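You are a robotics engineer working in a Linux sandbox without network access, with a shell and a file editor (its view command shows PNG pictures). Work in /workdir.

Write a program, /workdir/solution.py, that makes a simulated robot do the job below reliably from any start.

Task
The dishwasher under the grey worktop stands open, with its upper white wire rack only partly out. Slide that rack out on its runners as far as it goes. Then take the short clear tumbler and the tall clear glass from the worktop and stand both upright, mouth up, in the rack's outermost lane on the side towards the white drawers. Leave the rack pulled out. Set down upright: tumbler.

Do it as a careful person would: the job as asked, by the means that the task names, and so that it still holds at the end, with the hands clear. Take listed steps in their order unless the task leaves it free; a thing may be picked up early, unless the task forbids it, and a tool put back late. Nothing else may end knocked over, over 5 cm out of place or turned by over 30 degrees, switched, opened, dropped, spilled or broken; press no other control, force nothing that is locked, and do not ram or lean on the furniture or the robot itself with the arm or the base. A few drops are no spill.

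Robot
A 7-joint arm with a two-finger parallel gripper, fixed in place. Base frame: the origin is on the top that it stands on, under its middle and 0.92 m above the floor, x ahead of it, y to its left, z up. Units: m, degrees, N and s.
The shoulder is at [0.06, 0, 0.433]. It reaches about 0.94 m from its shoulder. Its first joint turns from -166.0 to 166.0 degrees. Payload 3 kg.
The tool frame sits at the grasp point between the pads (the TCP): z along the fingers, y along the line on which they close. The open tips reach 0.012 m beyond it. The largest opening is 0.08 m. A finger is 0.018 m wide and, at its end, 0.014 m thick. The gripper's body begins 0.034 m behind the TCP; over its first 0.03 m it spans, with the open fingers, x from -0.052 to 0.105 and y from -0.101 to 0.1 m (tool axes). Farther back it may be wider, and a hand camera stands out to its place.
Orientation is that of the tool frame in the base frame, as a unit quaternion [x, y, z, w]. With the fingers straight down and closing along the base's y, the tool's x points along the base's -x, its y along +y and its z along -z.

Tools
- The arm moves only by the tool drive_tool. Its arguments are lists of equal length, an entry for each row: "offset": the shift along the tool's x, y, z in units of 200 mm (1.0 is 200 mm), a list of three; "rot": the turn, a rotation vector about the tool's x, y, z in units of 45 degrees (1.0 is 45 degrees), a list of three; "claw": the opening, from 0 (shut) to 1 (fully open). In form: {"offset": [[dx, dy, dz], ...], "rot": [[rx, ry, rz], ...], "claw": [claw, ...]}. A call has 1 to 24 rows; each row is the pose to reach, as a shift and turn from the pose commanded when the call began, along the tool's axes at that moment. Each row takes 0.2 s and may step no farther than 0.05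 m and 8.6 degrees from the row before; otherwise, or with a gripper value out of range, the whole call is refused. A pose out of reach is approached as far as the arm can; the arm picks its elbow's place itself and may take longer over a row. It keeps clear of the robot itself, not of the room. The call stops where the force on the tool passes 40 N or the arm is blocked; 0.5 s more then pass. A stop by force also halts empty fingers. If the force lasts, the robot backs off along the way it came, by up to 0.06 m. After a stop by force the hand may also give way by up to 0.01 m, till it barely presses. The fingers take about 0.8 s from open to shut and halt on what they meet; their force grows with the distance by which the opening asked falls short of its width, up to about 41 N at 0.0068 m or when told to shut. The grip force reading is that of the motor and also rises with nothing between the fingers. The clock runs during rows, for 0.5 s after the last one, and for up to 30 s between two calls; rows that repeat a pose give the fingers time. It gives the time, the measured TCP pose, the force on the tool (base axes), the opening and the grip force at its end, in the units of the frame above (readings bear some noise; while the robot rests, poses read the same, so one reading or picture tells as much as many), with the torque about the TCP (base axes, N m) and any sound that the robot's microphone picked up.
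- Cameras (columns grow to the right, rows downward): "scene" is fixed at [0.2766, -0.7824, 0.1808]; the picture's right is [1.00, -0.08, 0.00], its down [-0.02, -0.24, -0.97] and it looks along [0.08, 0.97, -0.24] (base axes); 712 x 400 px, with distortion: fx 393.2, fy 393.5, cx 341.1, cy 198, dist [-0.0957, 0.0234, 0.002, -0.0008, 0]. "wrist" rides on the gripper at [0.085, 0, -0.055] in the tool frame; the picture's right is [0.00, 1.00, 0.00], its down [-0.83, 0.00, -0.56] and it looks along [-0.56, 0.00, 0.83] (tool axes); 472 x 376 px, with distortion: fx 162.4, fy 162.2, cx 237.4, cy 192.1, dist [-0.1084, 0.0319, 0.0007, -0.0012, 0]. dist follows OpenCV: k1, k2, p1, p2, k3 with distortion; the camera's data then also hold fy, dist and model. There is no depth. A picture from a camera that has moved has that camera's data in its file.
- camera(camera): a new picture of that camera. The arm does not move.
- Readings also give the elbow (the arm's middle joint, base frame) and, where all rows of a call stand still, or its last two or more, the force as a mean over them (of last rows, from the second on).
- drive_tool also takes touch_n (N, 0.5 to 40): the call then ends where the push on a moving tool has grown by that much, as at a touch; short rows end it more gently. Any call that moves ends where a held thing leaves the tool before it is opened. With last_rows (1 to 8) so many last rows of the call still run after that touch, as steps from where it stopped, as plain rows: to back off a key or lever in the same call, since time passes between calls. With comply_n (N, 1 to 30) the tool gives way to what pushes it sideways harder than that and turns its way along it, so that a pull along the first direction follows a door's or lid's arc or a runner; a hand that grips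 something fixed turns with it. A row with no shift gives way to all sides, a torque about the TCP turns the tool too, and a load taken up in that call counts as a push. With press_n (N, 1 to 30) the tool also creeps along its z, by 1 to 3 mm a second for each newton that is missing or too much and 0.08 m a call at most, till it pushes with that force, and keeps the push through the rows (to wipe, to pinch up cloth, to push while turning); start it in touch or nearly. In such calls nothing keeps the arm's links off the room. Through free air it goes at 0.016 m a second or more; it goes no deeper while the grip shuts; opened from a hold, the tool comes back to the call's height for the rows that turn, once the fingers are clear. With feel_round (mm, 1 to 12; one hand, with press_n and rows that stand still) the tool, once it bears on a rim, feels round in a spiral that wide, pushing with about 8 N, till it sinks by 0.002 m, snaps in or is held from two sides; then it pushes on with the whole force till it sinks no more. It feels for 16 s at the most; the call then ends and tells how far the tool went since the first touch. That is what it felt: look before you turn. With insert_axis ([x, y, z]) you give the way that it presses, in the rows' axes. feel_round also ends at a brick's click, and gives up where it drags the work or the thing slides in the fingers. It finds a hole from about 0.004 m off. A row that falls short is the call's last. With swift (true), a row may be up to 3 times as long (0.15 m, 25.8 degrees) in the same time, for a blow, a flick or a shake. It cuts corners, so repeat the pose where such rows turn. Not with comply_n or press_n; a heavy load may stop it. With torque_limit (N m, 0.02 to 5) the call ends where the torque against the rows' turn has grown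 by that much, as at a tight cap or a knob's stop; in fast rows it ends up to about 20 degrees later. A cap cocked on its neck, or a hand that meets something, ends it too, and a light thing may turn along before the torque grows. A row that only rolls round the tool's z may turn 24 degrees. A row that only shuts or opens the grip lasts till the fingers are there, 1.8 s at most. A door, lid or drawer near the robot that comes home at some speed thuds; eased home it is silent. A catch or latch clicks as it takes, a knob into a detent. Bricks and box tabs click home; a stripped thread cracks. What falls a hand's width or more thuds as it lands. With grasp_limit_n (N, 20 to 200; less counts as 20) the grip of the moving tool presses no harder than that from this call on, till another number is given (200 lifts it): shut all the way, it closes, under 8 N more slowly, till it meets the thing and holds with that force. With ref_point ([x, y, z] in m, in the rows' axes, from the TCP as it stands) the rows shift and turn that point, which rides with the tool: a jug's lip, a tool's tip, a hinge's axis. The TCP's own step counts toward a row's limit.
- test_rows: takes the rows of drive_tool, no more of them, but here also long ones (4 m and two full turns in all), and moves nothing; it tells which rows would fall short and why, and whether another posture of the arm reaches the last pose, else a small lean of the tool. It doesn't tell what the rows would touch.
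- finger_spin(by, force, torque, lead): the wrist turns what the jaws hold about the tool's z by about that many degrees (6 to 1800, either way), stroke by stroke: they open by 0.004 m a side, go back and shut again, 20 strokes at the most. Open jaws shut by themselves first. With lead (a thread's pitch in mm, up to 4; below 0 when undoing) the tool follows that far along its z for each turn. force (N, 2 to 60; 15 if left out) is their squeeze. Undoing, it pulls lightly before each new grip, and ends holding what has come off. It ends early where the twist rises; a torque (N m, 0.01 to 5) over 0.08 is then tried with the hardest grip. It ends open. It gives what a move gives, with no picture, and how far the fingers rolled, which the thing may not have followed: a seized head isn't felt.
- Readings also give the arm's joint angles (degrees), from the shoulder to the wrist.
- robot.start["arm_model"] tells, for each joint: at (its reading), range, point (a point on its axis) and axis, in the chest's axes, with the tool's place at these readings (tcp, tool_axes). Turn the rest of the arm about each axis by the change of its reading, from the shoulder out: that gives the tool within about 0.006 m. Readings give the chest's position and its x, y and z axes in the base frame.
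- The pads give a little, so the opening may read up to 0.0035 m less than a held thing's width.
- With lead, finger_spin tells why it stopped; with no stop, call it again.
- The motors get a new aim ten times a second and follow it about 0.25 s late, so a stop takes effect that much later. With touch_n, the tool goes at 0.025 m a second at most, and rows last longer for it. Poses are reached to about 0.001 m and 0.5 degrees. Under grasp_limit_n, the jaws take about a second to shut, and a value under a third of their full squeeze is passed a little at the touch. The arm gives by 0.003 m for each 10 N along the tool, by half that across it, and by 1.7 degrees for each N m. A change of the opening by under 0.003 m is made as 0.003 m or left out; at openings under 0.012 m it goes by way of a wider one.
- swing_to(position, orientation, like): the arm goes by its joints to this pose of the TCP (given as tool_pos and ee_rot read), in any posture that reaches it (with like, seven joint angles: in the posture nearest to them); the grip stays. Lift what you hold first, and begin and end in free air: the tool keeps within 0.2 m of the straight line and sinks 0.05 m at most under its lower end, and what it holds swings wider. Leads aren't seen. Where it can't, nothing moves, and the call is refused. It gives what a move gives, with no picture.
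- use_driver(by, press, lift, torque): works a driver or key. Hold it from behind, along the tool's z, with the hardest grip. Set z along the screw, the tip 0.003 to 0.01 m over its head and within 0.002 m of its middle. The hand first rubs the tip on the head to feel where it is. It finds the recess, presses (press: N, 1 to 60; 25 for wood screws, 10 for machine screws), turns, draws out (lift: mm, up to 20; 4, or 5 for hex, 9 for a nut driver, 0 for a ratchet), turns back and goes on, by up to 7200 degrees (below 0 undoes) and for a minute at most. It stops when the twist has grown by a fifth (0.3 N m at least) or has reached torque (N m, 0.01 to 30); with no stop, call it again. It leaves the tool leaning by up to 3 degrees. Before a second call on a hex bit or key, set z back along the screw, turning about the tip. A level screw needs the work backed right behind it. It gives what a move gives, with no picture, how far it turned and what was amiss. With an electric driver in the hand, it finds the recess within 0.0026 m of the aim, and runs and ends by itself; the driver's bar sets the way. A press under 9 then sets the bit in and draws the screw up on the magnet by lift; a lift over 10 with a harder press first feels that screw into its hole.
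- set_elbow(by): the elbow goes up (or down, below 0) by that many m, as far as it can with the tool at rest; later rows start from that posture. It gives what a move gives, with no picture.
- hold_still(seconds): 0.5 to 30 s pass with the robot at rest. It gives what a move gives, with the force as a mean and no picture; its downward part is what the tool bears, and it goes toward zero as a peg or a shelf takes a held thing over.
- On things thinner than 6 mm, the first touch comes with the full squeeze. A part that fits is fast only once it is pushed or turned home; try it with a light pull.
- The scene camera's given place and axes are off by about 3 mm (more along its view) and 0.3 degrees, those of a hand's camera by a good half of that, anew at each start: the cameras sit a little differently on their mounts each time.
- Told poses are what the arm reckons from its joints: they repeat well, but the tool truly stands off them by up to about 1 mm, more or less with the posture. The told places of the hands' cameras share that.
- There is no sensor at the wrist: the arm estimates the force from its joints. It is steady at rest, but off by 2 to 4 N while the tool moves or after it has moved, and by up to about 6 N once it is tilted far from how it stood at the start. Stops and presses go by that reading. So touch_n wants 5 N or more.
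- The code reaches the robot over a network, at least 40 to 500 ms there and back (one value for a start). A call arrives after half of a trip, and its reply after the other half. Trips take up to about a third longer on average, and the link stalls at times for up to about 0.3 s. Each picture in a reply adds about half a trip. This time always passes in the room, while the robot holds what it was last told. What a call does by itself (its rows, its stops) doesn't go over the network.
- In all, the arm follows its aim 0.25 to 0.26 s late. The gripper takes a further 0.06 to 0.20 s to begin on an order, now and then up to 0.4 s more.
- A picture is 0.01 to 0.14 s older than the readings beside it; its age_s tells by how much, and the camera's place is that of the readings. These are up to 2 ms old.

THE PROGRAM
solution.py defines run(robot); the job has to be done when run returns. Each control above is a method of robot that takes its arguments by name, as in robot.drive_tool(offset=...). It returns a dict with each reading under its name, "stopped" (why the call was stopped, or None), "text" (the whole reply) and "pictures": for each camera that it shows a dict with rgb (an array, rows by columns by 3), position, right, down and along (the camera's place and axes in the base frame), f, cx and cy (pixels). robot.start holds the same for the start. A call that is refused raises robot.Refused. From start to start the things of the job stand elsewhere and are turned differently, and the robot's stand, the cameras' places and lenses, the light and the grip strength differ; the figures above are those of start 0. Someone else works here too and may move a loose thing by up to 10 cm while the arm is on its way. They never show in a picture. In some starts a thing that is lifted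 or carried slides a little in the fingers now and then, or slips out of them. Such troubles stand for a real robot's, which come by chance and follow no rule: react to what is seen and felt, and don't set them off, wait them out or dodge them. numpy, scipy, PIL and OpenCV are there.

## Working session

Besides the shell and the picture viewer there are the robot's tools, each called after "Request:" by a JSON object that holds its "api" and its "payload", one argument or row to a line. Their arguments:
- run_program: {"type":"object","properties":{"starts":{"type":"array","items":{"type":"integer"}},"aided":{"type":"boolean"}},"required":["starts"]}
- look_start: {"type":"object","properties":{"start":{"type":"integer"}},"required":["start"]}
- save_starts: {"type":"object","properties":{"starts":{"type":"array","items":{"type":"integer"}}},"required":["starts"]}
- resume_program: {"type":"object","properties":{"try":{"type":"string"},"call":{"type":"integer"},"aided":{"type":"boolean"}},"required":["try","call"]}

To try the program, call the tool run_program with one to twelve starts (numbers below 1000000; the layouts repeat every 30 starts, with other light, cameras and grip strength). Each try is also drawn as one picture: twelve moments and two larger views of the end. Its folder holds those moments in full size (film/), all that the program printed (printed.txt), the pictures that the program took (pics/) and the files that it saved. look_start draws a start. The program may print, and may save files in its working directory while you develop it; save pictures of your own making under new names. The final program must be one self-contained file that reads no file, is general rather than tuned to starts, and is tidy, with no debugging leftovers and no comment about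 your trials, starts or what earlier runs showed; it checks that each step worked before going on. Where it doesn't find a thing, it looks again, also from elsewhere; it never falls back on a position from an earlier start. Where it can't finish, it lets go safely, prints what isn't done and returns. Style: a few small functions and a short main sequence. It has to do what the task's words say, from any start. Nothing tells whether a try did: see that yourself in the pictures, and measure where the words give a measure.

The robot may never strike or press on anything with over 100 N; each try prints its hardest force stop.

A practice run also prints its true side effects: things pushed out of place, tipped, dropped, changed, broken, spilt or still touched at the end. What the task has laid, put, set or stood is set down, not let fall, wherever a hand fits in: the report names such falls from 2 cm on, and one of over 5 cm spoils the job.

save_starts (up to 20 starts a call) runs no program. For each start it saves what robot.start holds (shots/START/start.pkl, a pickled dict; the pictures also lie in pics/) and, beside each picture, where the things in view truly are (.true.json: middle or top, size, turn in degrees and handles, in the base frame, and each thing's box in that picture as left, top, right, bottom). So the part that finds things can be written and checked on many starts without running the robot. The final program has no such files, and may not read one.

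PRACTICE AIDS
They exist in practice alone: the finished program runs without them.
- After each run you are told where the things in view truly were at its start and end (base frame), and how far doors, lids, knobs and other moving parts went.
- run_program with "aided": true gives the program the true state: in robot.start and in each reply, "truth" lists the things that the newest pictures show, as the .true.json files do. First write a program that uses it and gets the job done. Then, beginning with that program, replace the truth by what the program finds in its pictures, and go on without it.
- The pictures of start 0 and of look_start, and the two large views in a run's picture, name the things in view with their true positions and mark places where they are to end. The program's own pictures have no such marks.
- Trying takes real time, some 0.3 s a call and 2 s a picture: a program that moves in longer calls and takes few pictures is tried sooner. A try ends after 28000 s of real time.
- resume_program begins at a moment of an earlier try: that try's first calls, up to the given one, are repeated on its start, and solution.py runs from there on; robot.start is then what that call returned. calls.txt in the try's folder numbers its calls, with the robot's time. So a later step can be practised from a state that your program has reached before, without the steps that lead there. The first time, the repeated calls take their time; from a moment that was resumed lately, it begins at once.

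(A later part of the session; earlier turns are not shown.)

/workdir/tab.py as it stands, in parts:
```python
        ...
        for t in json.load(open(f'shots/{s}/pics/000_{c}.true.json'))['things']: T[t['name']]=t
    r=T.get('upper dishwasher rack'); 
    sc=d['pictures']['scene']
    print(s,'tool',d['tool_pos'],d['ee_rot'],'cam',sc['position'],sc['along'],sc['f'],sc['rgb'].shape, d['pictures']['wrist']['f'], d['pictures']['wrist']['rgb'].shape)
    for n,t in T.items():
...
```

View /workdir/pics/m_scene_0.png

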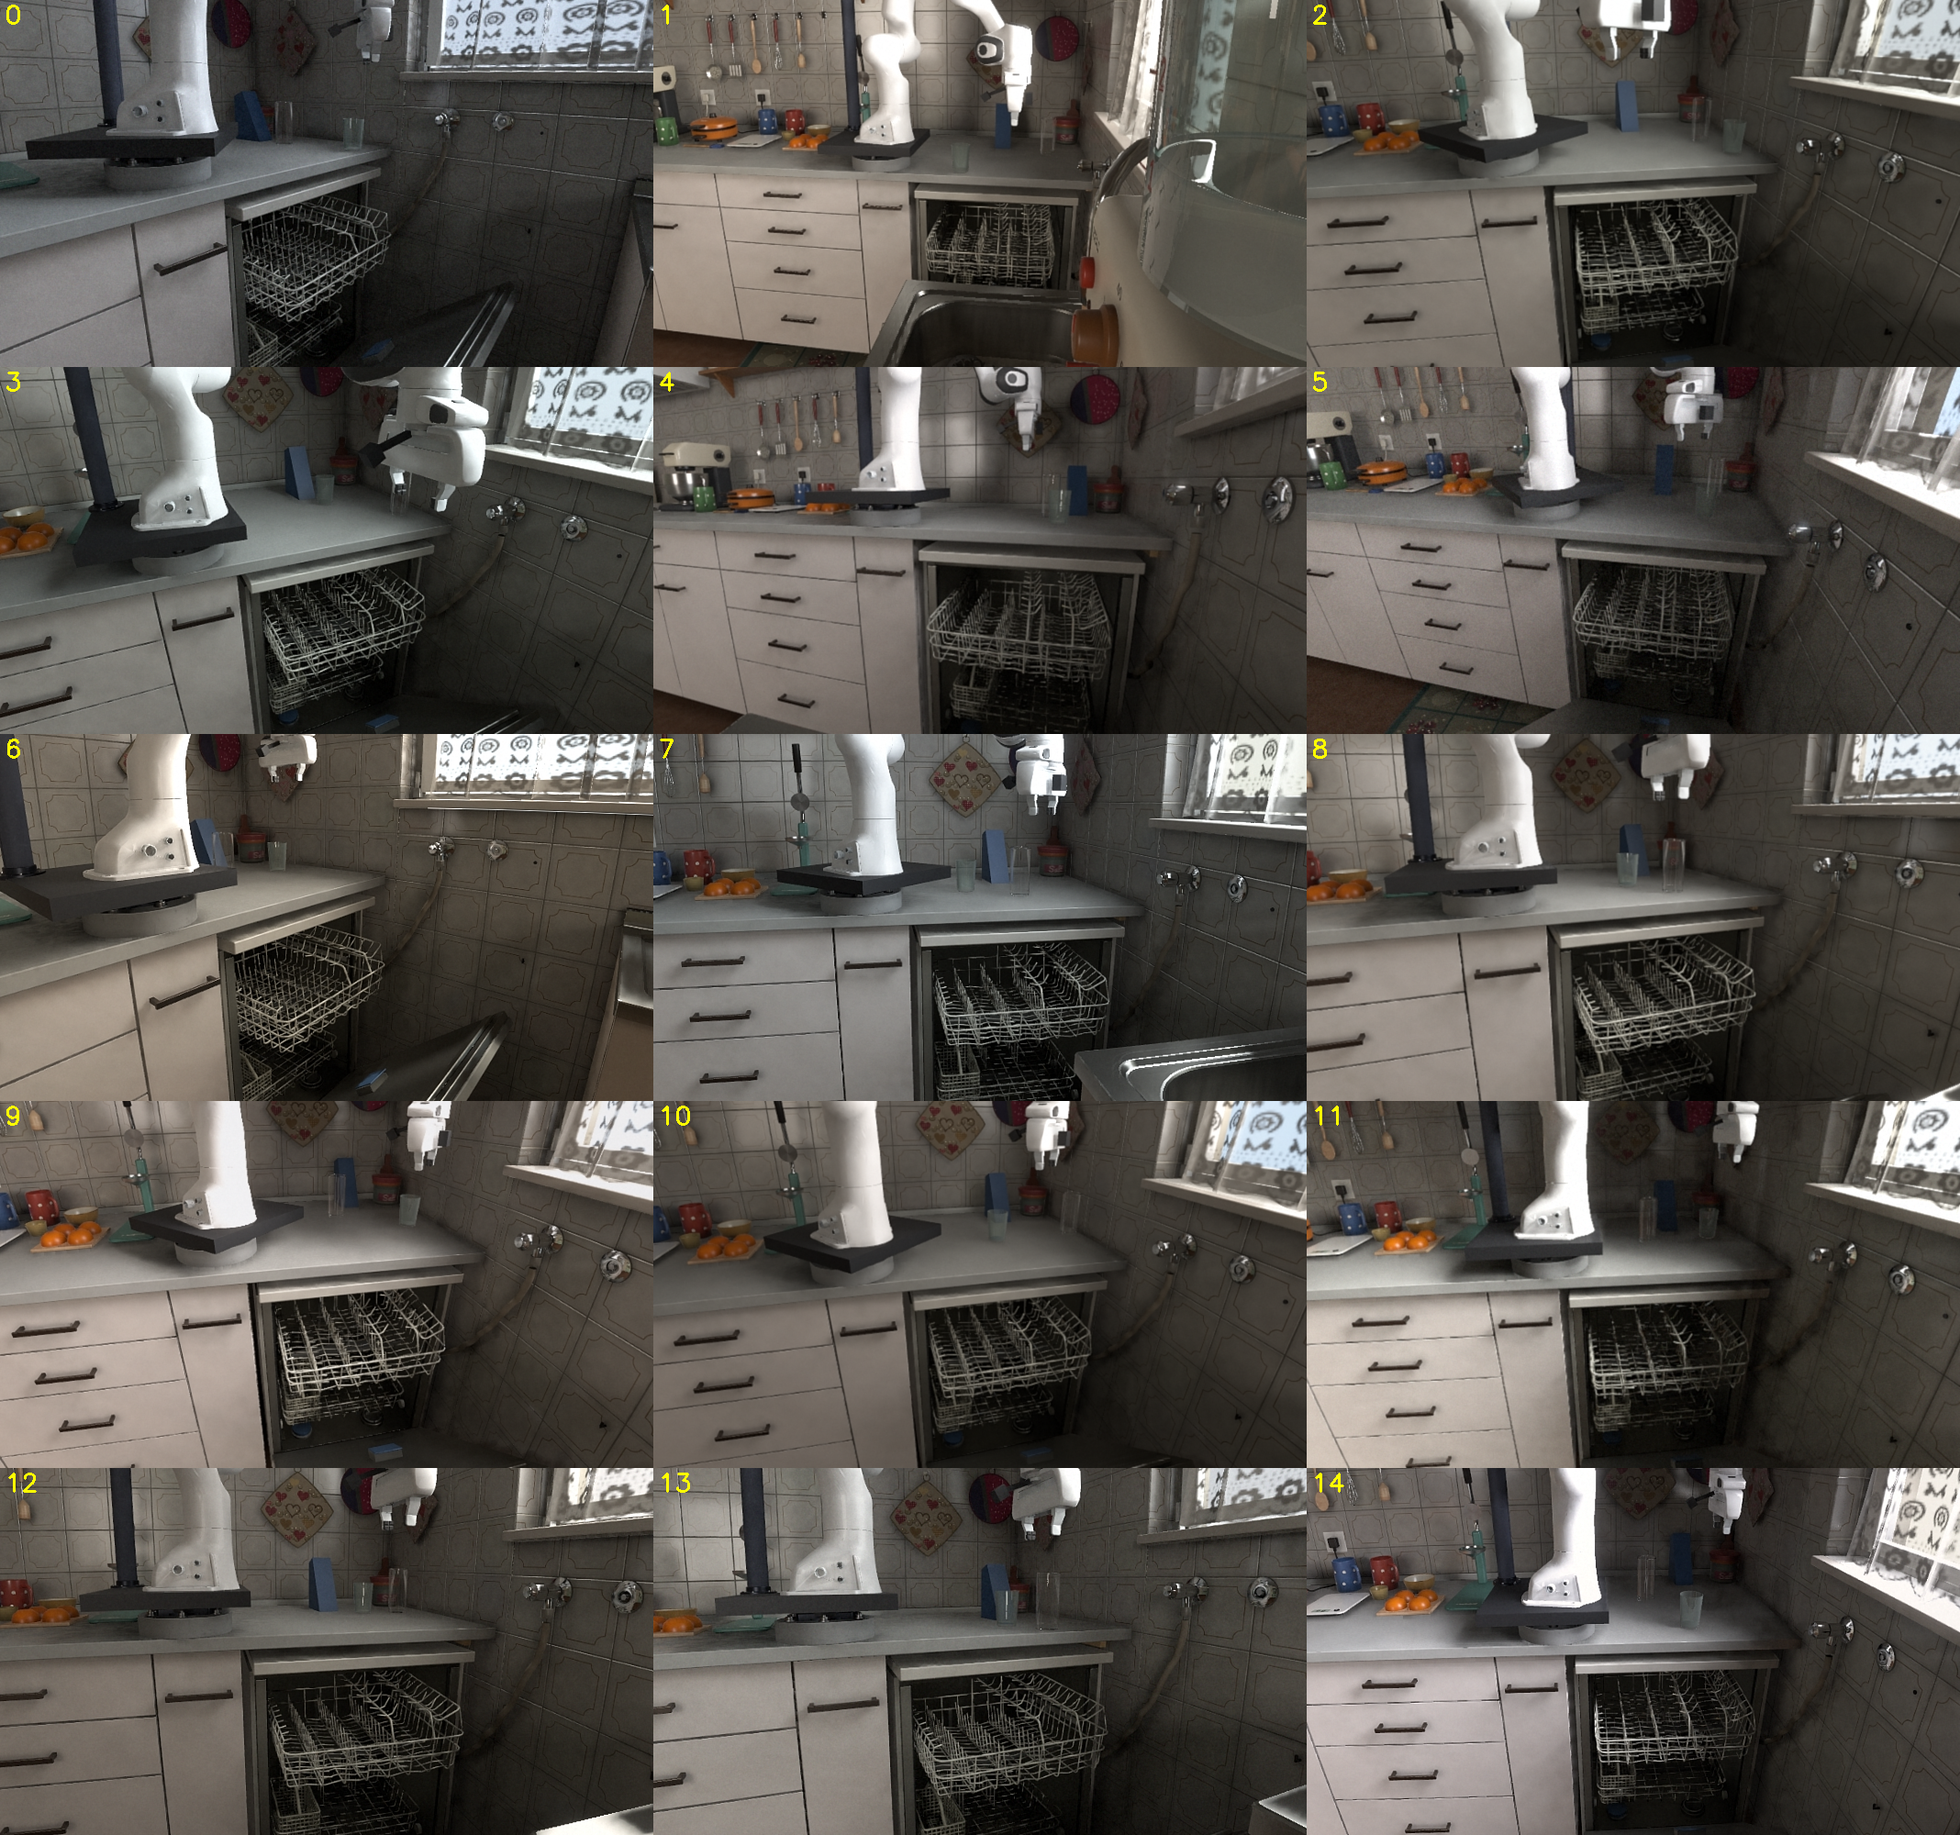

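View /workdir/pics/m_scene_15.png

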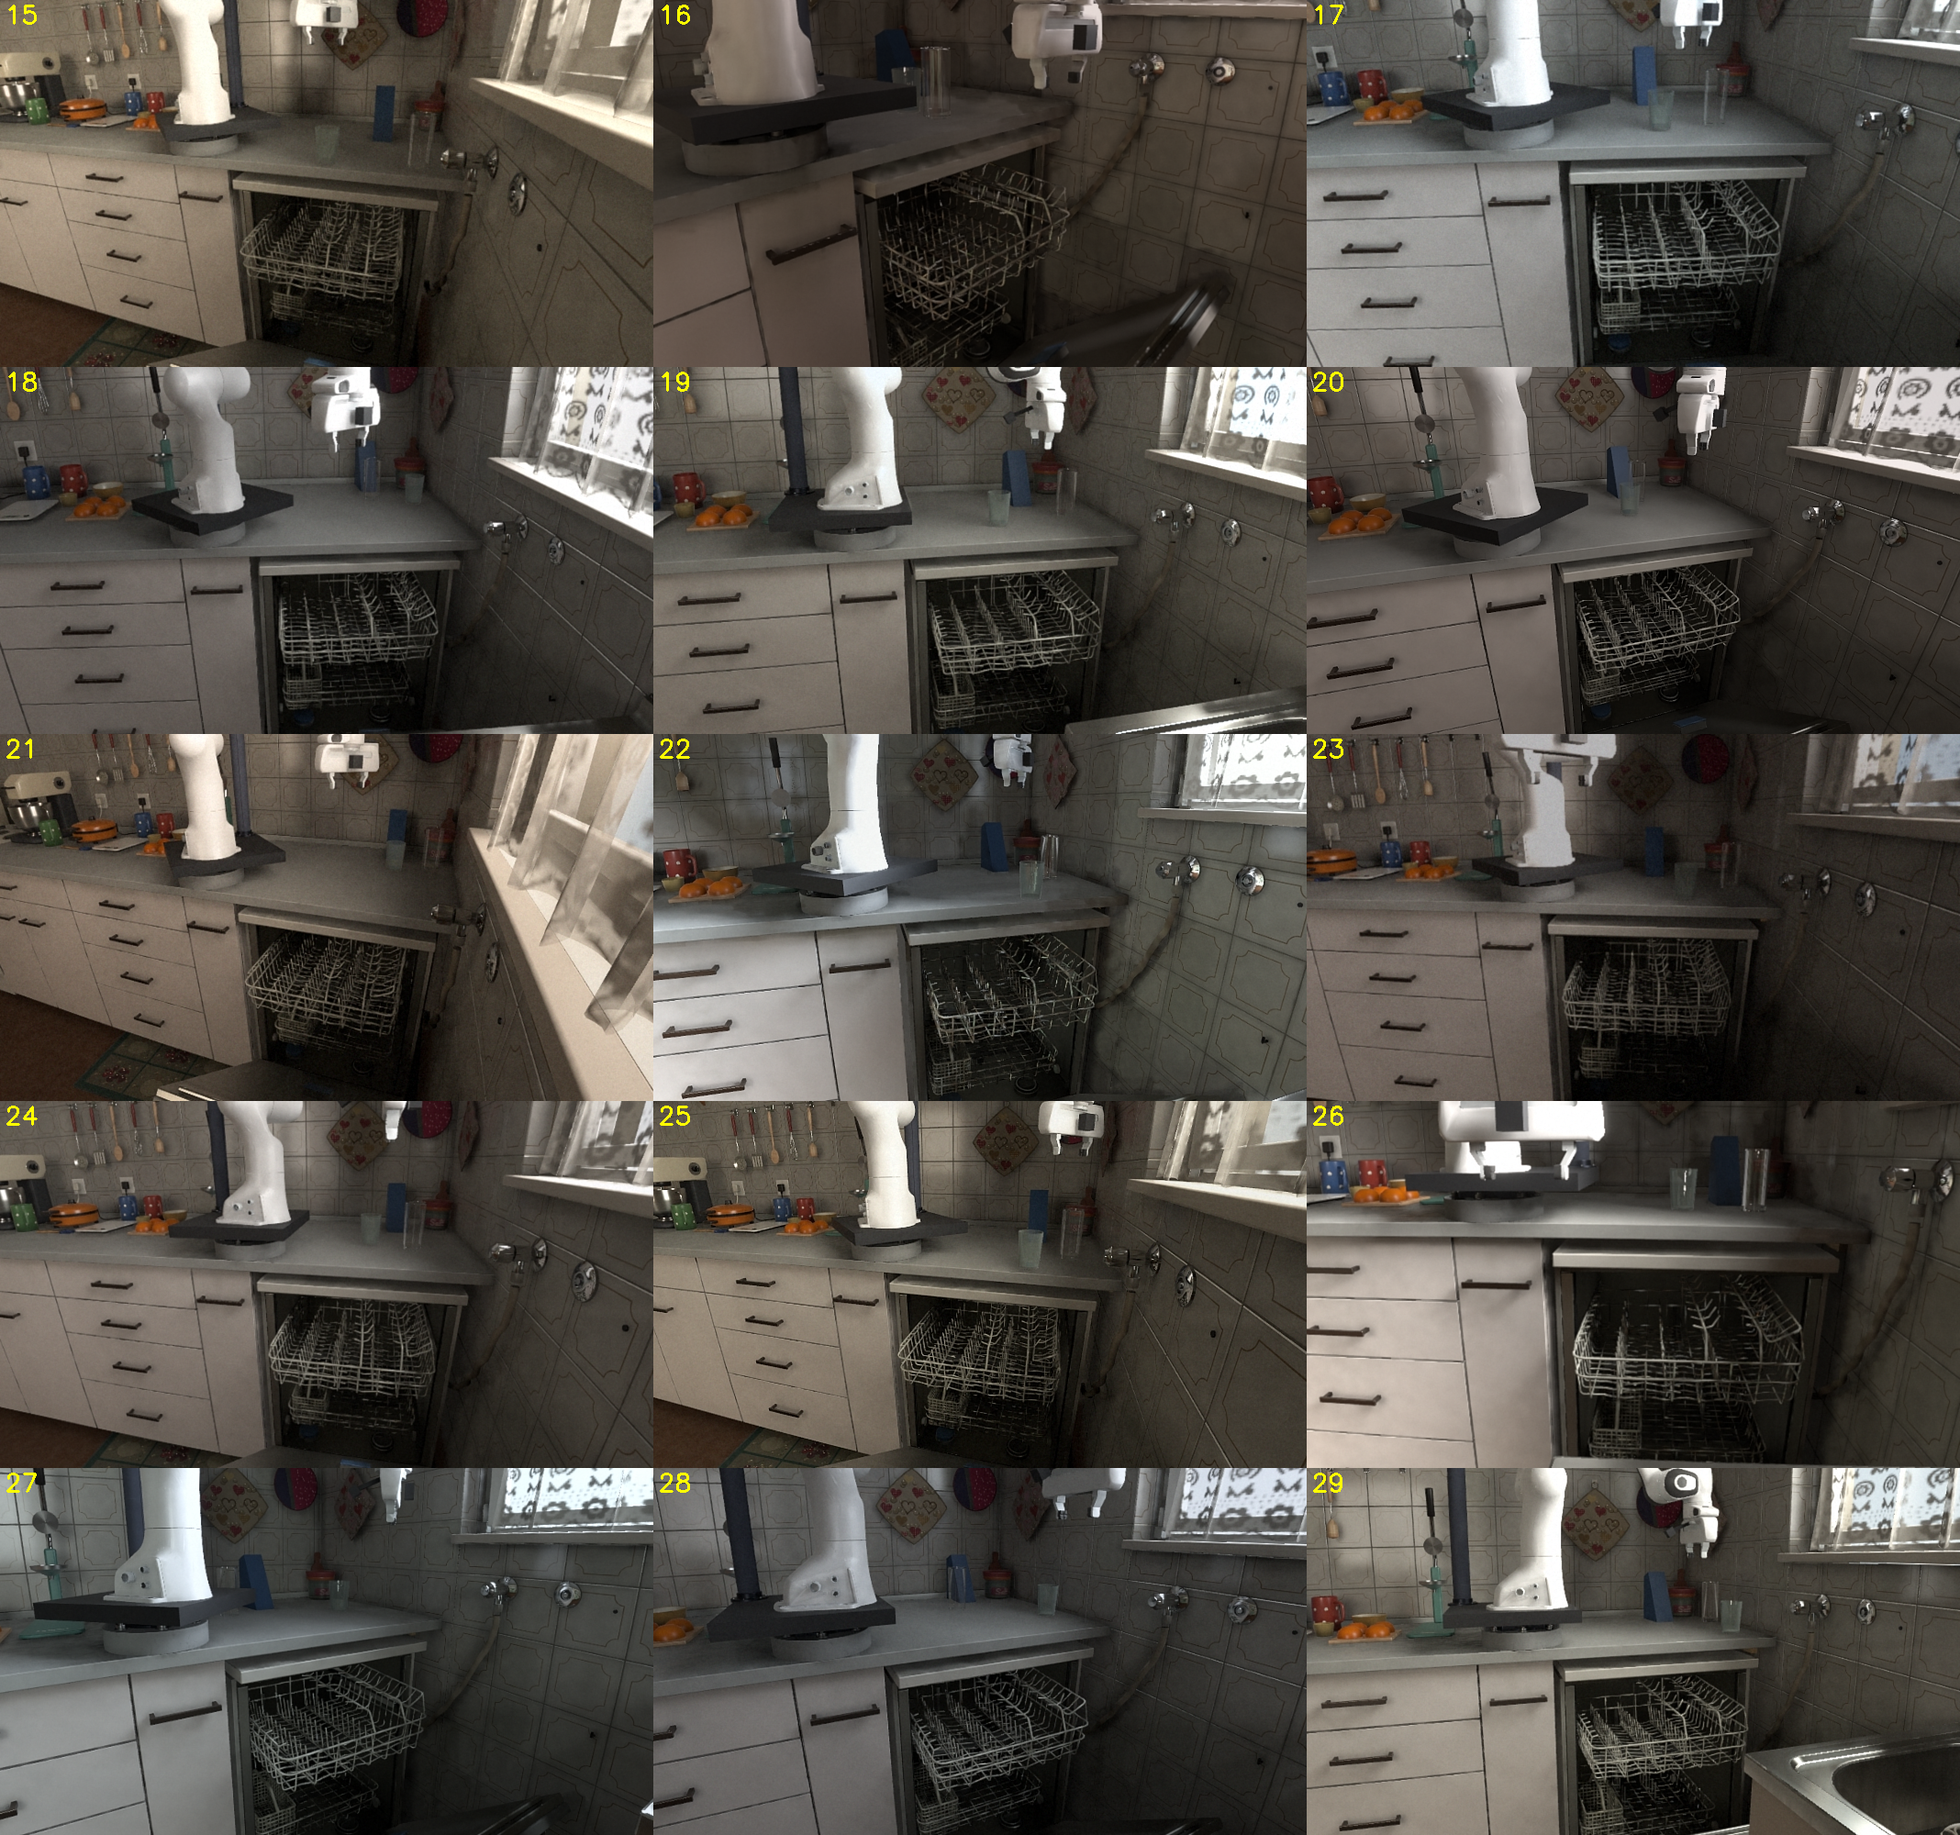

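View /workdir/pics/m_wrist_0.png

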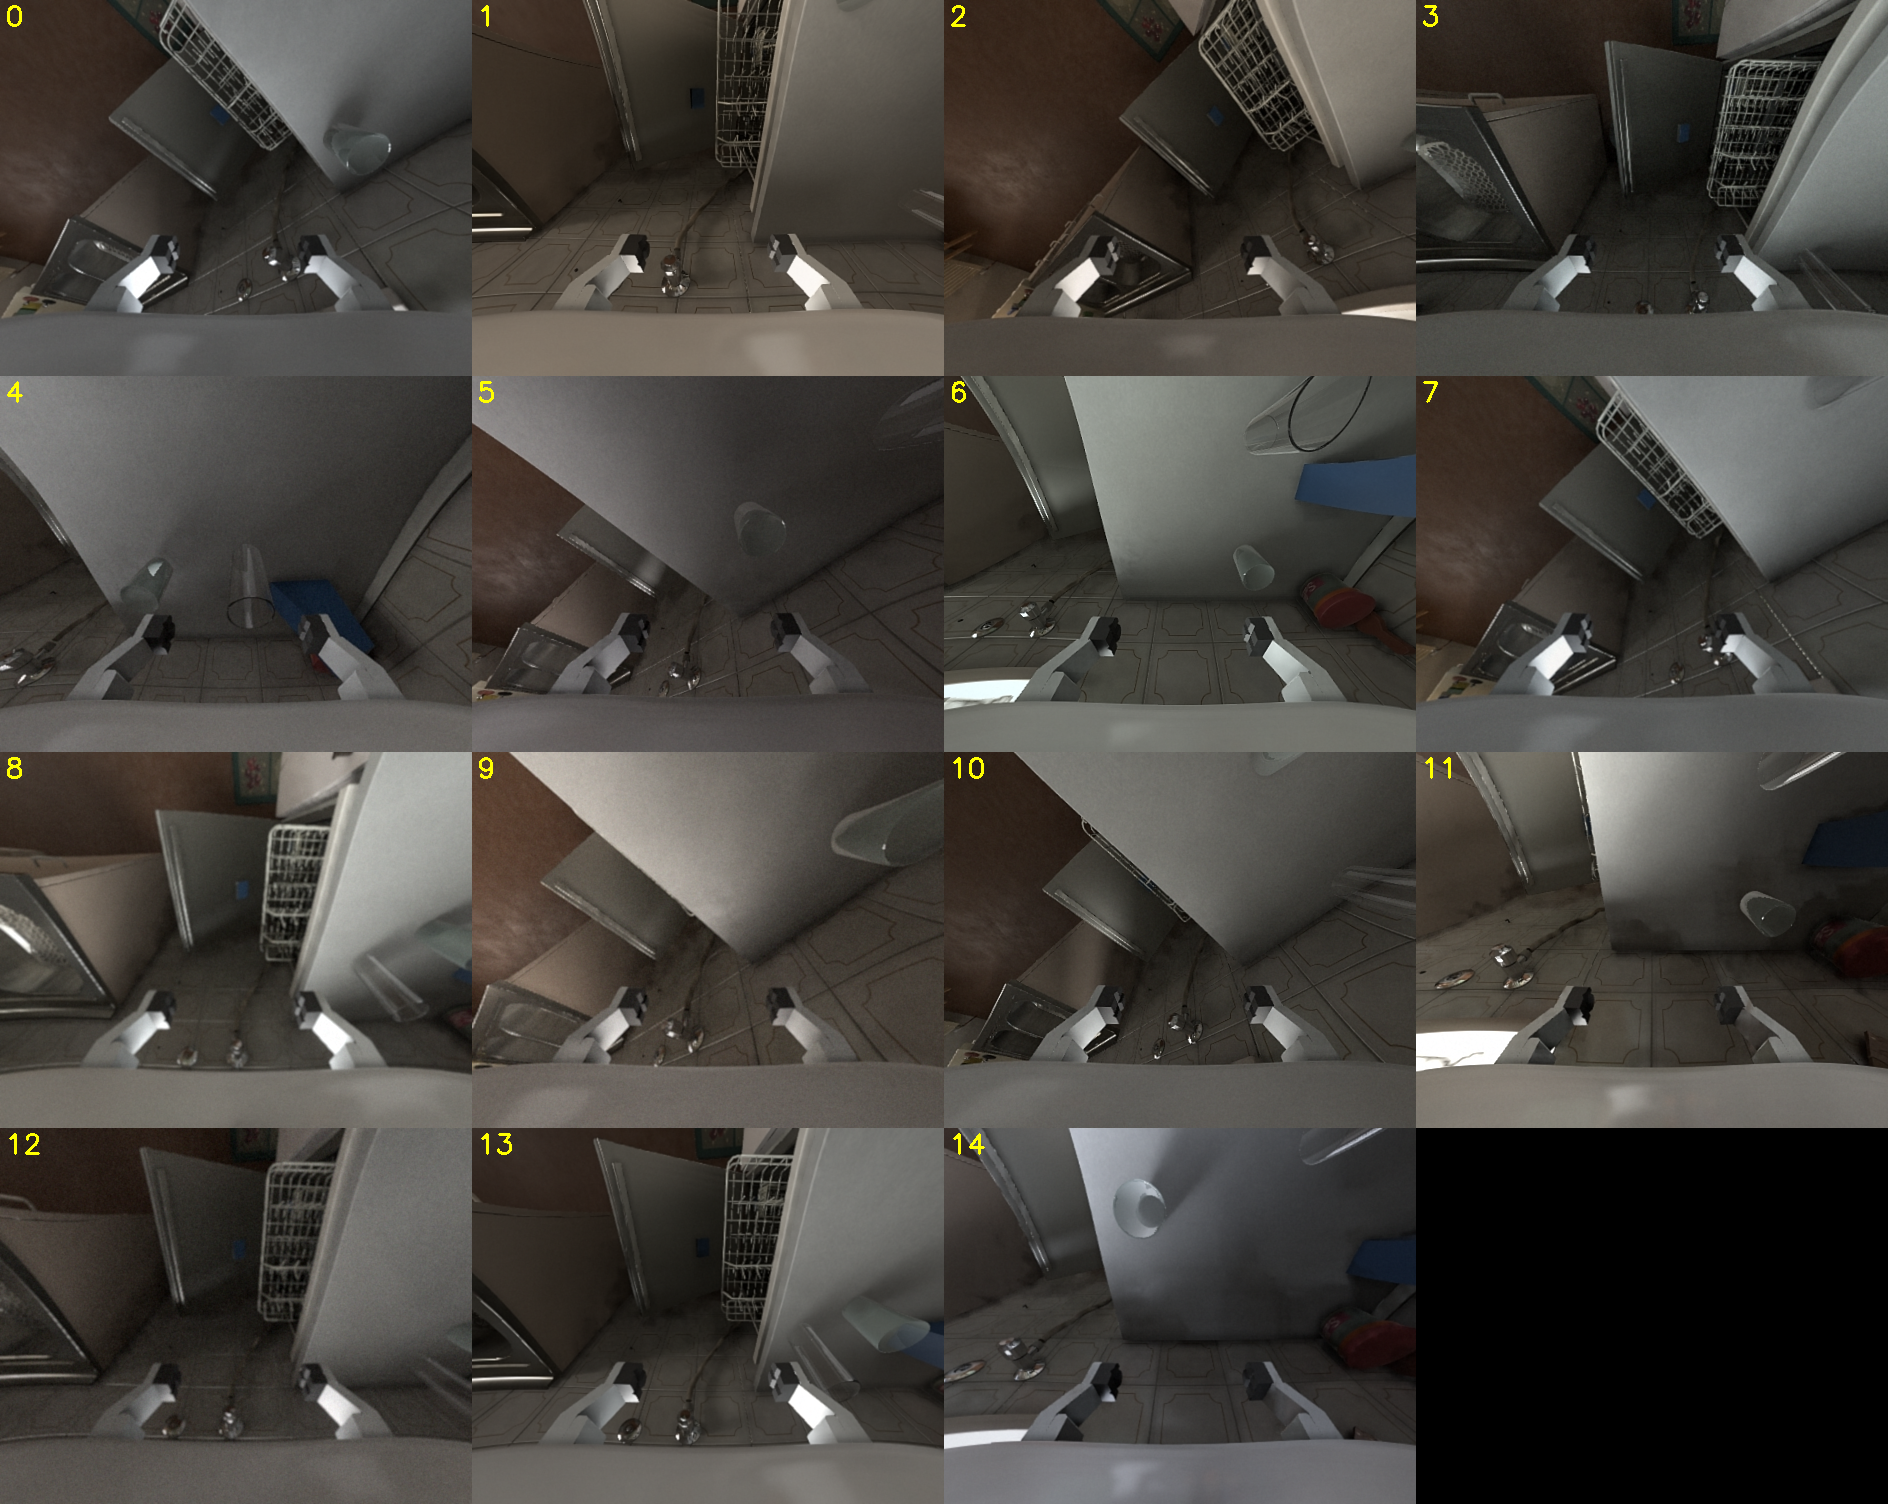

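View /workdir/pics/m_wrist_15.png

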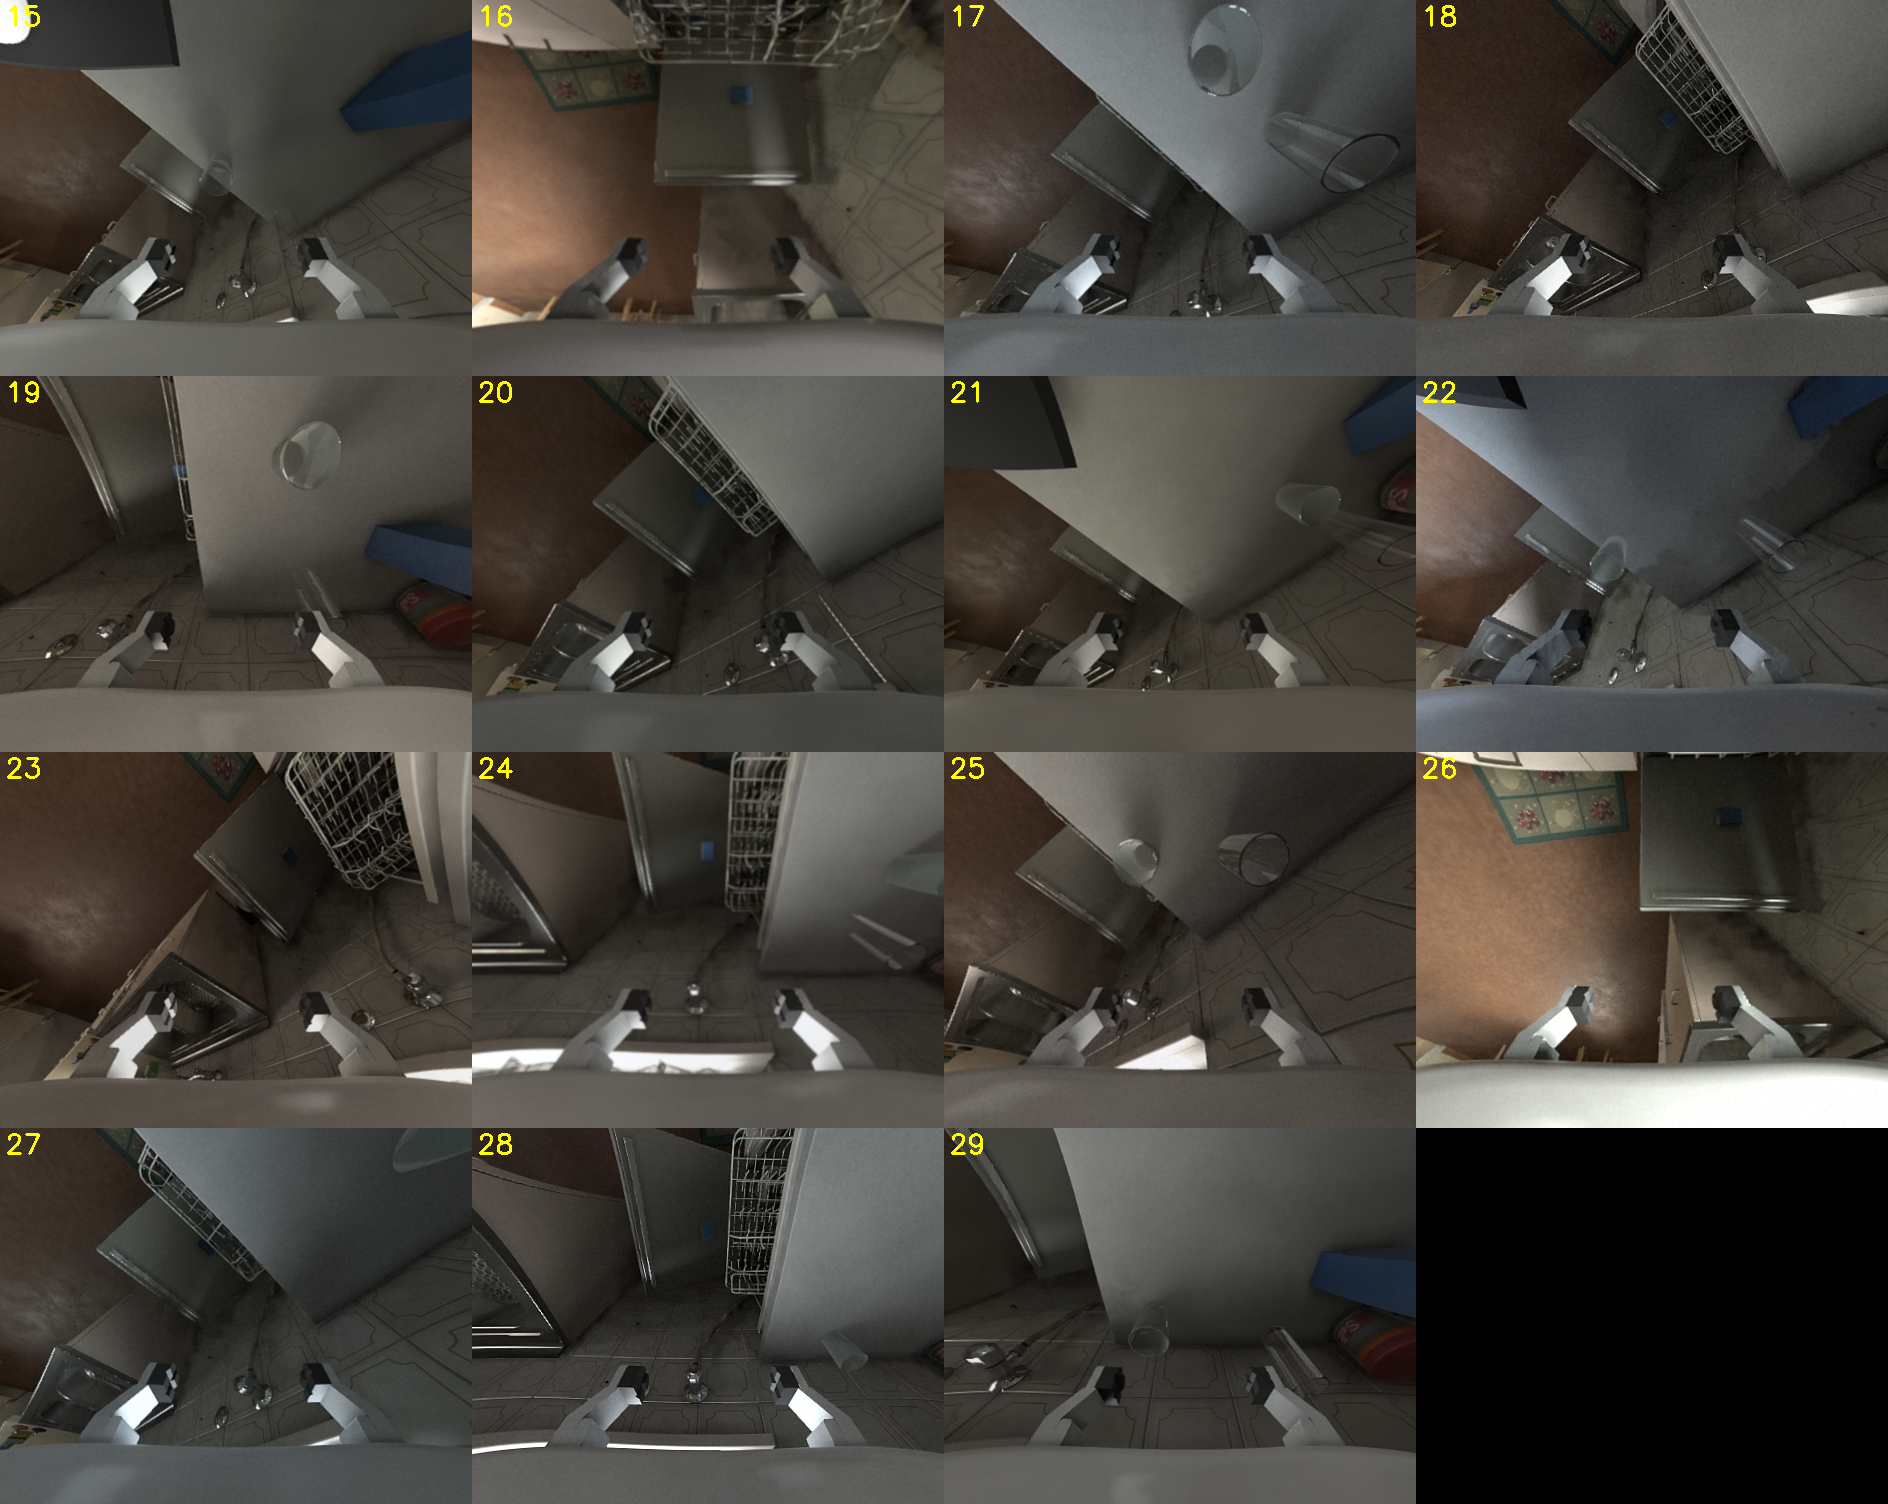

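```bash
cd /workdir; mkdir -p dev; cat > dev/lib.py <<'E'
import pickle, json, numpy as np, cv2, glob, os, sys
np.set_printoptions(precision=4, suppress=True, linewidth=200)
def mont(ims, cols):
    h=max(i.shape[0] for i in ims); w=max(i.shape[1] for i in ims)
    rows=(len(ims)+cols-1)//cols
    M=np.zeros((rows*h,cols*w,3),np.uint8)
    for k,i in enumerate(ims):
        if i.ndim==2: i=np.dstack([i]*3)
        M[k//cols*h:k//cols*h+i.shape[0],k%cols*w:k%cols*w+i.shape[1]]=i
    return M
def start(s): return pickle.load(open(f'/workdir/shots/{s}/start.pkl','rb'))
def truth(s):
    T={}
    for c in ('scene','wrist'):
        for t in json.load(open(f'/workdir/shots/{s%30}/pics/000_{c}.true.json'))['things']: T[t['name']]=t
    return T
def kframe(s):
    """origin (base frame) and R (columns u,v,z); origin = rack handle at start, on z=0"""
    r=truth(s)['upper dishwasher rack']
    a=np.array(r['axis'],float); a/=np.linalg.norm(a)
    v=-a; u=np.cross(v,[0,0,1.])
    o=np.array(r['handles'][0]); o[2]=0
    return o,np.c_[u,v,[0,0,1.]]
def project(p,P):
    d=P-np.array(p['position']); z=d@np.array(p['along'])
    z=np.where(z>1e-3,z,np.nan)
    x=d@np.array(p['right'])/z; y=d@np.array(p['down'])/z
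    k1,k2,p1,p2,k3=p['dist']; r2=x*x+y*y; g=1+r2*(k1+r2*(k2+r2*k3))
    return np.stack([p['cx']+p['f']*(x*g+2*p1*x*y+p2*(r2+2*x*x)), p['cy']+p['fy']*(y*g+p1*(r2+2*y*y)+2*p2*x*y)],-1)
def ray(p,px):
    Km=np.array([[p['f'],0,p['cx']],[0,p['fy'],p['cy']],[0,0,1]])
    q=cv2.undistortPointsIter(np.array(px,float).reshape(-1,1,2),Km,np.array(p['dist'],float),None,None,(3,50,1e-9)).reshape(-1,2)
    d=q[:,:1]*np.array(p['right'])+q[:,1:]*np.array(p['down'])+np.array(p['along'])
    return d/np.linalg.norm(d,axis=1,keepdims=True)
def tok(p,o,R):
    q=dict(p); q['position']=(np.array(p['position'])-o)@R
    for k in ('right','down','along'): q[k]=np.array(p[k])@R
    return q
def ortho(p,P):
    uv=np.nan_to_num(project(p,P),nan=-99).astype(np.float32)
    return cv2.remap(p['rgb'],uv[...,0],uv[...,1],cv2.INTER_CUBIC)
def planez(z,u0,u1,v0,v1,res):
    U,V=np.meshgrid(np.arange(u0,u1,res),np.arange(v1,v0,-res))
    return np.dstack([U,V,np.full_like(U,z)])
def planev(v,u0,u1,z0,z1,res):
    U,Z=np.meshgrid(np.arange(u0,u1,res),np.arange(z1,z0,-res))
    return np.dstack([U,np.full_like(U,v),Z])
def planeu(u,v0,v1,z0,z1,res):
    V,Z=np.meshgrid(np.arange(v0,v1,res),np.arange(z1,z0,-res))
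    return np.dstack([np.full_like(V,u),V,Z])
def ticks(im,a0,b1,res,step=0.1,grid=False):
    im=im.copy(); h,w=im.shape[:2]
    for a in np.arange(np.ceil(a0/step-1e-6)*step,a0+w*res,step):
        x=int(round((a-a0)/res)); cv2.line(im,(x,0),(x,h if grid else 8),(255,255,0),1); cv2.putText(im,f'{a:.2f}',(x+2,20),0,0.4,(255,255,0),1)
    for b in np.arange(np.floor(b1/step+1e-6)*step,b1-h*res,-step):
        y=int(round((b1-b)/res)); cv2.line(im,(0,y),(w if grid else 8,y),(255,255,0),1); cv2.putText(im,f'{b:.2f}',(10,y+4),0,0.4,(255,255,0),1)
    return im
def save(name,im): cv2.imwrite('/workdir/pics/'+name+'.png',im[...,::-1] if im.ndim==3 else im)
def gam(im,g=0.7): return (255*(im/255.)**g).astype(np.uint8)
E
cat > dev/k1.py <<'E'
from lib import *
for s in range(30):
    o,R=kframe(s); T=truth(s); d=start(s)
    f=lambda n:((np.array(T[n]['centre'])-o)@R)[:2].round(3) if n in T else None
    print(s,'yaw',round(np.degrees(np.arctan2(R[1,0],R[0,0]))),'base',(-o@R)[:2].round(3),'tum',f('plain tumbler'),'tall',f('tall glass'),'gap %.3f'%np.linalg.norm(f('plain tumbler')-f('tall glass')),'block',f('blue slotted block'),'tool',((d['tool_pos']-o)@R).round(2),'cam',((d['pictures']['scene']['position']-o)@R).round(2))
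P=planez(0,-0.9,0.5,-0.2,0.9,0.002)
ims=[ortho(tok(start(s)['pictures']['scene'],*kframe(s)),P) for s in range(30)]
A=np.array(ims,float); A[A.sum(-1)==0]=np.nan
m1=np.nan_to_num(np.nanmedian(A,0)).astype(np.uint8)
ims=[ortho(tok(start(s)['pictures']['wrist'],*kframe(s)),P) for s in (4,6,11,14,19,29,21,22,15,17,5)]
A=np.array(ims,float); A[A.sum(-1)==0]=np.nan
m2=np.nan_to_num(np.nanmedian(A,0)).astype(np.uint8)
save('ortho',mont([ticks(gam(m),-0.9,0.9,0.002) for m in (m1,m2)],2))
E
cd dev; python3 k1.py 2>/dev/null
```

```text
0 yaw 45 base [-0.393  0.252] tum [0.204 0.153] tall [0.16 0.42] gap 0.271 block None tool [0.06 0.01 0.27] cam [-0.75 -0.5   0.18]
1 yaw 0 base [-0.444  0.202] tum [-0.129  0.154] tall [0.196 0.472] gap 0.455 block None tool [ 0.07 -0.02  0.23] cam [ 0.1  -1.49  0.49]
2 yaw 45 base [-0.443  0.202] tum [0.262 0.215] tall [0.211 0.365] gap 0.158 block None tool [-0.13 -0.17  0.31] cam [-0.23 -0.75  0.31]
3 yaw 0 base [-0.444  0.202] tum [0.081 0.452] tall [0.258 0.246] gap 0.272 block None tool [-0.08 -0.22  0.22] cam [-0.45 -0.64  0.37]
4 yaw 0 base [-0.444  0.202] tum [0.087 0.279] tall [0.061 0.466] gap 0.189 block [0.158 0.595] tool [-0.03  0.45  0.24] cam [ 0.07 -0.73  0.13]
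5 yaw 45 base [-0.393  0.252] tum [0.129 0.298] tall [0.177 0.549] gap 0.256 block [-0.026  0.595] tool [0.07 0.25 0.26] cam [ 0.05 -0.73  0.34]
6 yaw 0 base [-0.444  0.202] tum [0.187 0.441] tall [-0.061  0.424] gap 0.249 block [0.01  0.595] tool [0.07 0.28 0.31] cam [-0.8  -0.55  0.22]
7 yaw 45 base [-0.443  0.202] tum [-0.116  0.399] tall [0.038 0.305] gap 0.180 block None tool [-0.    0.    0.27] cam [-0.39 -1.1   0.27]
8 yaw 0 base [-0.444  0.202] tum [-0.032  0.353] tall [0.065 0.231] gap 0.156 block None tool [-0.11 -0.1   0.25] cam [-0.43 -0.74  0.21]
9 yaw 45 base [-0.393  0.252] tum [0.243 0.378] tall [0.028 0.532] gap 0.264 block None tool [0.15 0.15 0.24] cam [-0.31 -0.68  0.36]
10 yaw 45 base [-0.443  0.202] tum [0.023 0.364] tall [0.309 0.392] gap 0.287 block None tool [0.08 0.13 0.28] cam [-0.35 -0.75  0.38]
11 yaw 0 base [-0.344  0.202] tum [0.214 0.443] tall [-0.017  0.412] gap 0.233 block None tool [0.17 0.21 0.3 ] cam [-0.24 -0.78  0.36]
12 yaw 0 base [-0.444  0.202] tum [0.112 0.474] tall [0.236 0.465] gap 0.124 block None tool [-0.03 -0.08  0.24] cam [-0.37 -0.78  0.15]
13 yaw 0 base [-0.444  0.202] tum [0.046 0.262] tall [0.117 0.159] gap 0.125 block None tool [-0.03 -0.05  0.23] cam [-0.44 -0.75  0.13]
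14 yaw 0 base [-0.344  0.202] tum [0.049 0.209] tall [-0.051  0.475] gap 0.284 block None tool [0.14 0.26 0.29] cam [-0.24 -1.    0.49]
15 yaw 45 base [-0.443  0.202] tum [-0.011  0.146] tall [0.238 0.158] gap 0.249 block [0.119 0.495] tool [-0.04  0.23  0.33] cam [ 0.19 -0.72  0.29]
16 yaw 90 base [-0.444  0.202] tum [-0.043  0.309] tall [-0.036  0.216] gap 0.093 block None tool [-0.09 -0.13  0.12] cam [-0.72 -0.53  0.2 ]
17 yaw 45 base [-0.443  0.202] tum [-0.055  0.242] tall [0.1   0.274] gap 0.158 block None tool [-0.01  0.14  0.23] cam [-0.22 -0.76  0.28]
18 yaw 45 base [-0.443  0.202] tum [0.252 0.48 ] tall [0.112 0.548] gap 0.156 block None tool [-0.07 -0.08  0.31] cam [-0.21 -1.08  0.47]
19 yaw 0 base [-0.444  0.202] tum [-0.021  0.268] tall [0.224 0.342] gap 0.256 block [0.118 0.543] tool [0.07 0.18 0.26] cam [-0.38 -1.07  0.39]
20 yaw 45 base [-0.443  0.202] tum [-0.03   0.337] tall [0.042 0.467] gap 0.149 block None tool [0.01 0.   0.26] cam [-0.39 -0.68  0.34]
21 yaw 45 base [-0.443  0.202] tum [0.136 0.496] tall [0.266 0.55 ] gap 0.141 block None tool [-0.01  0.31  0.31] cam [ 0.23 -0.73  0.38]
22 yaw 45 base [-0.443  0.202] tum [0.052 0.134] tall [0.242 0.396] gap 0.324 block None tool [0.05 0.27 0.31] cam [-0.38 -0.77  0.24]
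23 yaw 45 base [-0.344  0.202] tum [0.098 0.182] tall [0.264 0.352] gap 0.238 block None tool [-0.15 -0.27  0.3 ] cam [-0.02 -0.84  0.25]
24 yaw 0 base [-0.344  0.202] tum [0.024 0.362] tall [0.161 0.321] gap 0.143 block None tool [ 0.06 -0.06  0.32] cam [ 0.04 -0.75  0.27]
25 yaw 45 base [-0.344  0.202] tum [0.112 0.151] tall [0.228 0.281] gap 0.174 block None tool [0.2  0.16 0.31] cam [ 0.15 -0.74  0.27]
26 yaw 90 base [-0.444  0.202] tum [-0.012  0.333] tall [0.165 0.336] gap 0.177 block None tool [-0.25 -0.24  0.12] cam [-0.09 -0.81  0.14]
27 yaw 45 base [-0.443  0.202] tum [0.163 0.375] tall [-0.188  0.47 ] gap 0.364 block None tool [0.1  0.07 0.28] cam [-0.57 -0.66  0.19]
28 yaw 0 base [-0.444  0.202] tum [0.261 0.298] tall [0.026 0.512] gap 0.318 block None tool [ 0.05 -0.07  0.3 ] cam [-0.46 -0.65  0.24]
29 yaw 0 base [-0.394  0.202] tum [0.258 0.21 ] tall [0.325 0.494] gap 0.292 block [0.154 0.595] tool [0.16 0.27 0.25] cam [-0.48 -1.12  0.22]
```

View /workdir/pics/ortho.png

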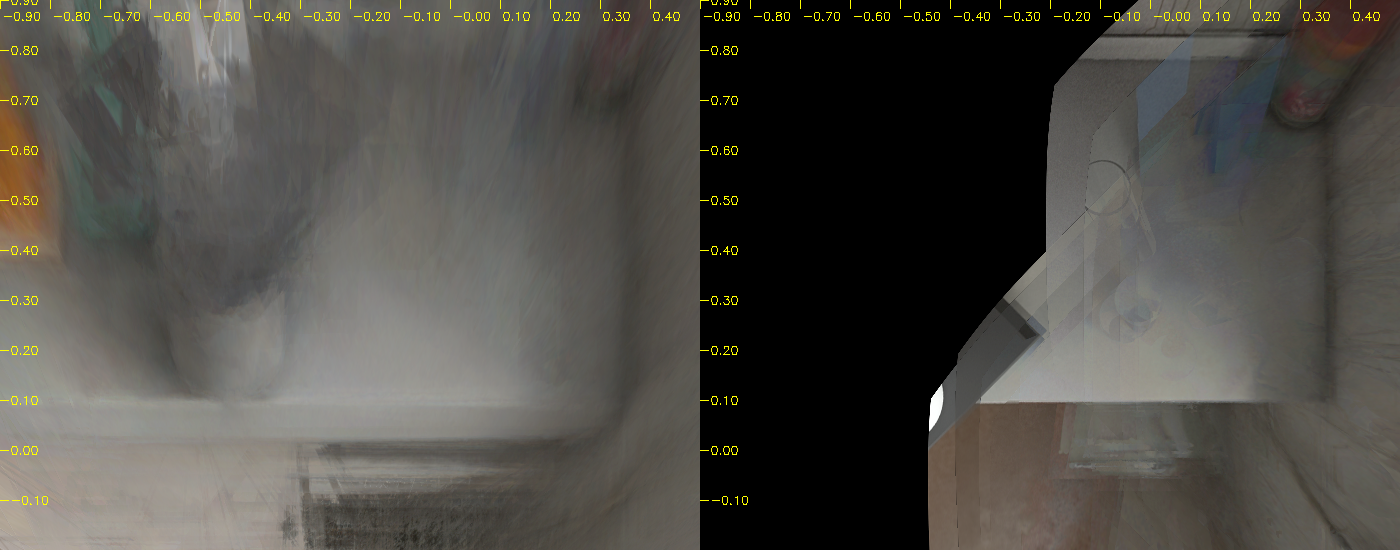

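```bash
cd /workdir/dev; cat > k2.py <<'E'
from lib import *
from scipy.spatial.transform import Rotation as Ro
ims=[]
for s,pl in ((1,'xz'),(3,'xz'),(29,'xz'),(26,'yz'),(7,'yz'),(14,'xz')):
    d=start(s); R=Ro.from_quat(d['ee_rot']).as_matrix(); t=np.array(d['tool_pos'])
    A,Z=np.meshgrid(np.arange(-0.16,0.16,0.0007),np.arange(-0.32,0.04,0.0007))
    P=np.dstack([A,0*A,Z]) if pl=='xz' else np.dstack([0*A,A,Z])
    im=gam(ortho(d['pictures']['scene'],P@R.T+t)); im=ticks(im,-0.16,0.32,0.0007,0.05); ims.append(im)
save('hand',mont(ims,3))
ims=[]
for s in (17,26,4,13):
    p=tok(start(s)['pictures']['scene'],*kframe(s))
    ims.append(ticks(gam(ortho(p,planev(0,-0.35,0.35,-0.45,0.0,0.001))),-0.35,0,0.001,0.05))
save('rackfront',mont(ims,2))
E
python3 k2.py
```

```text
(no output)
```

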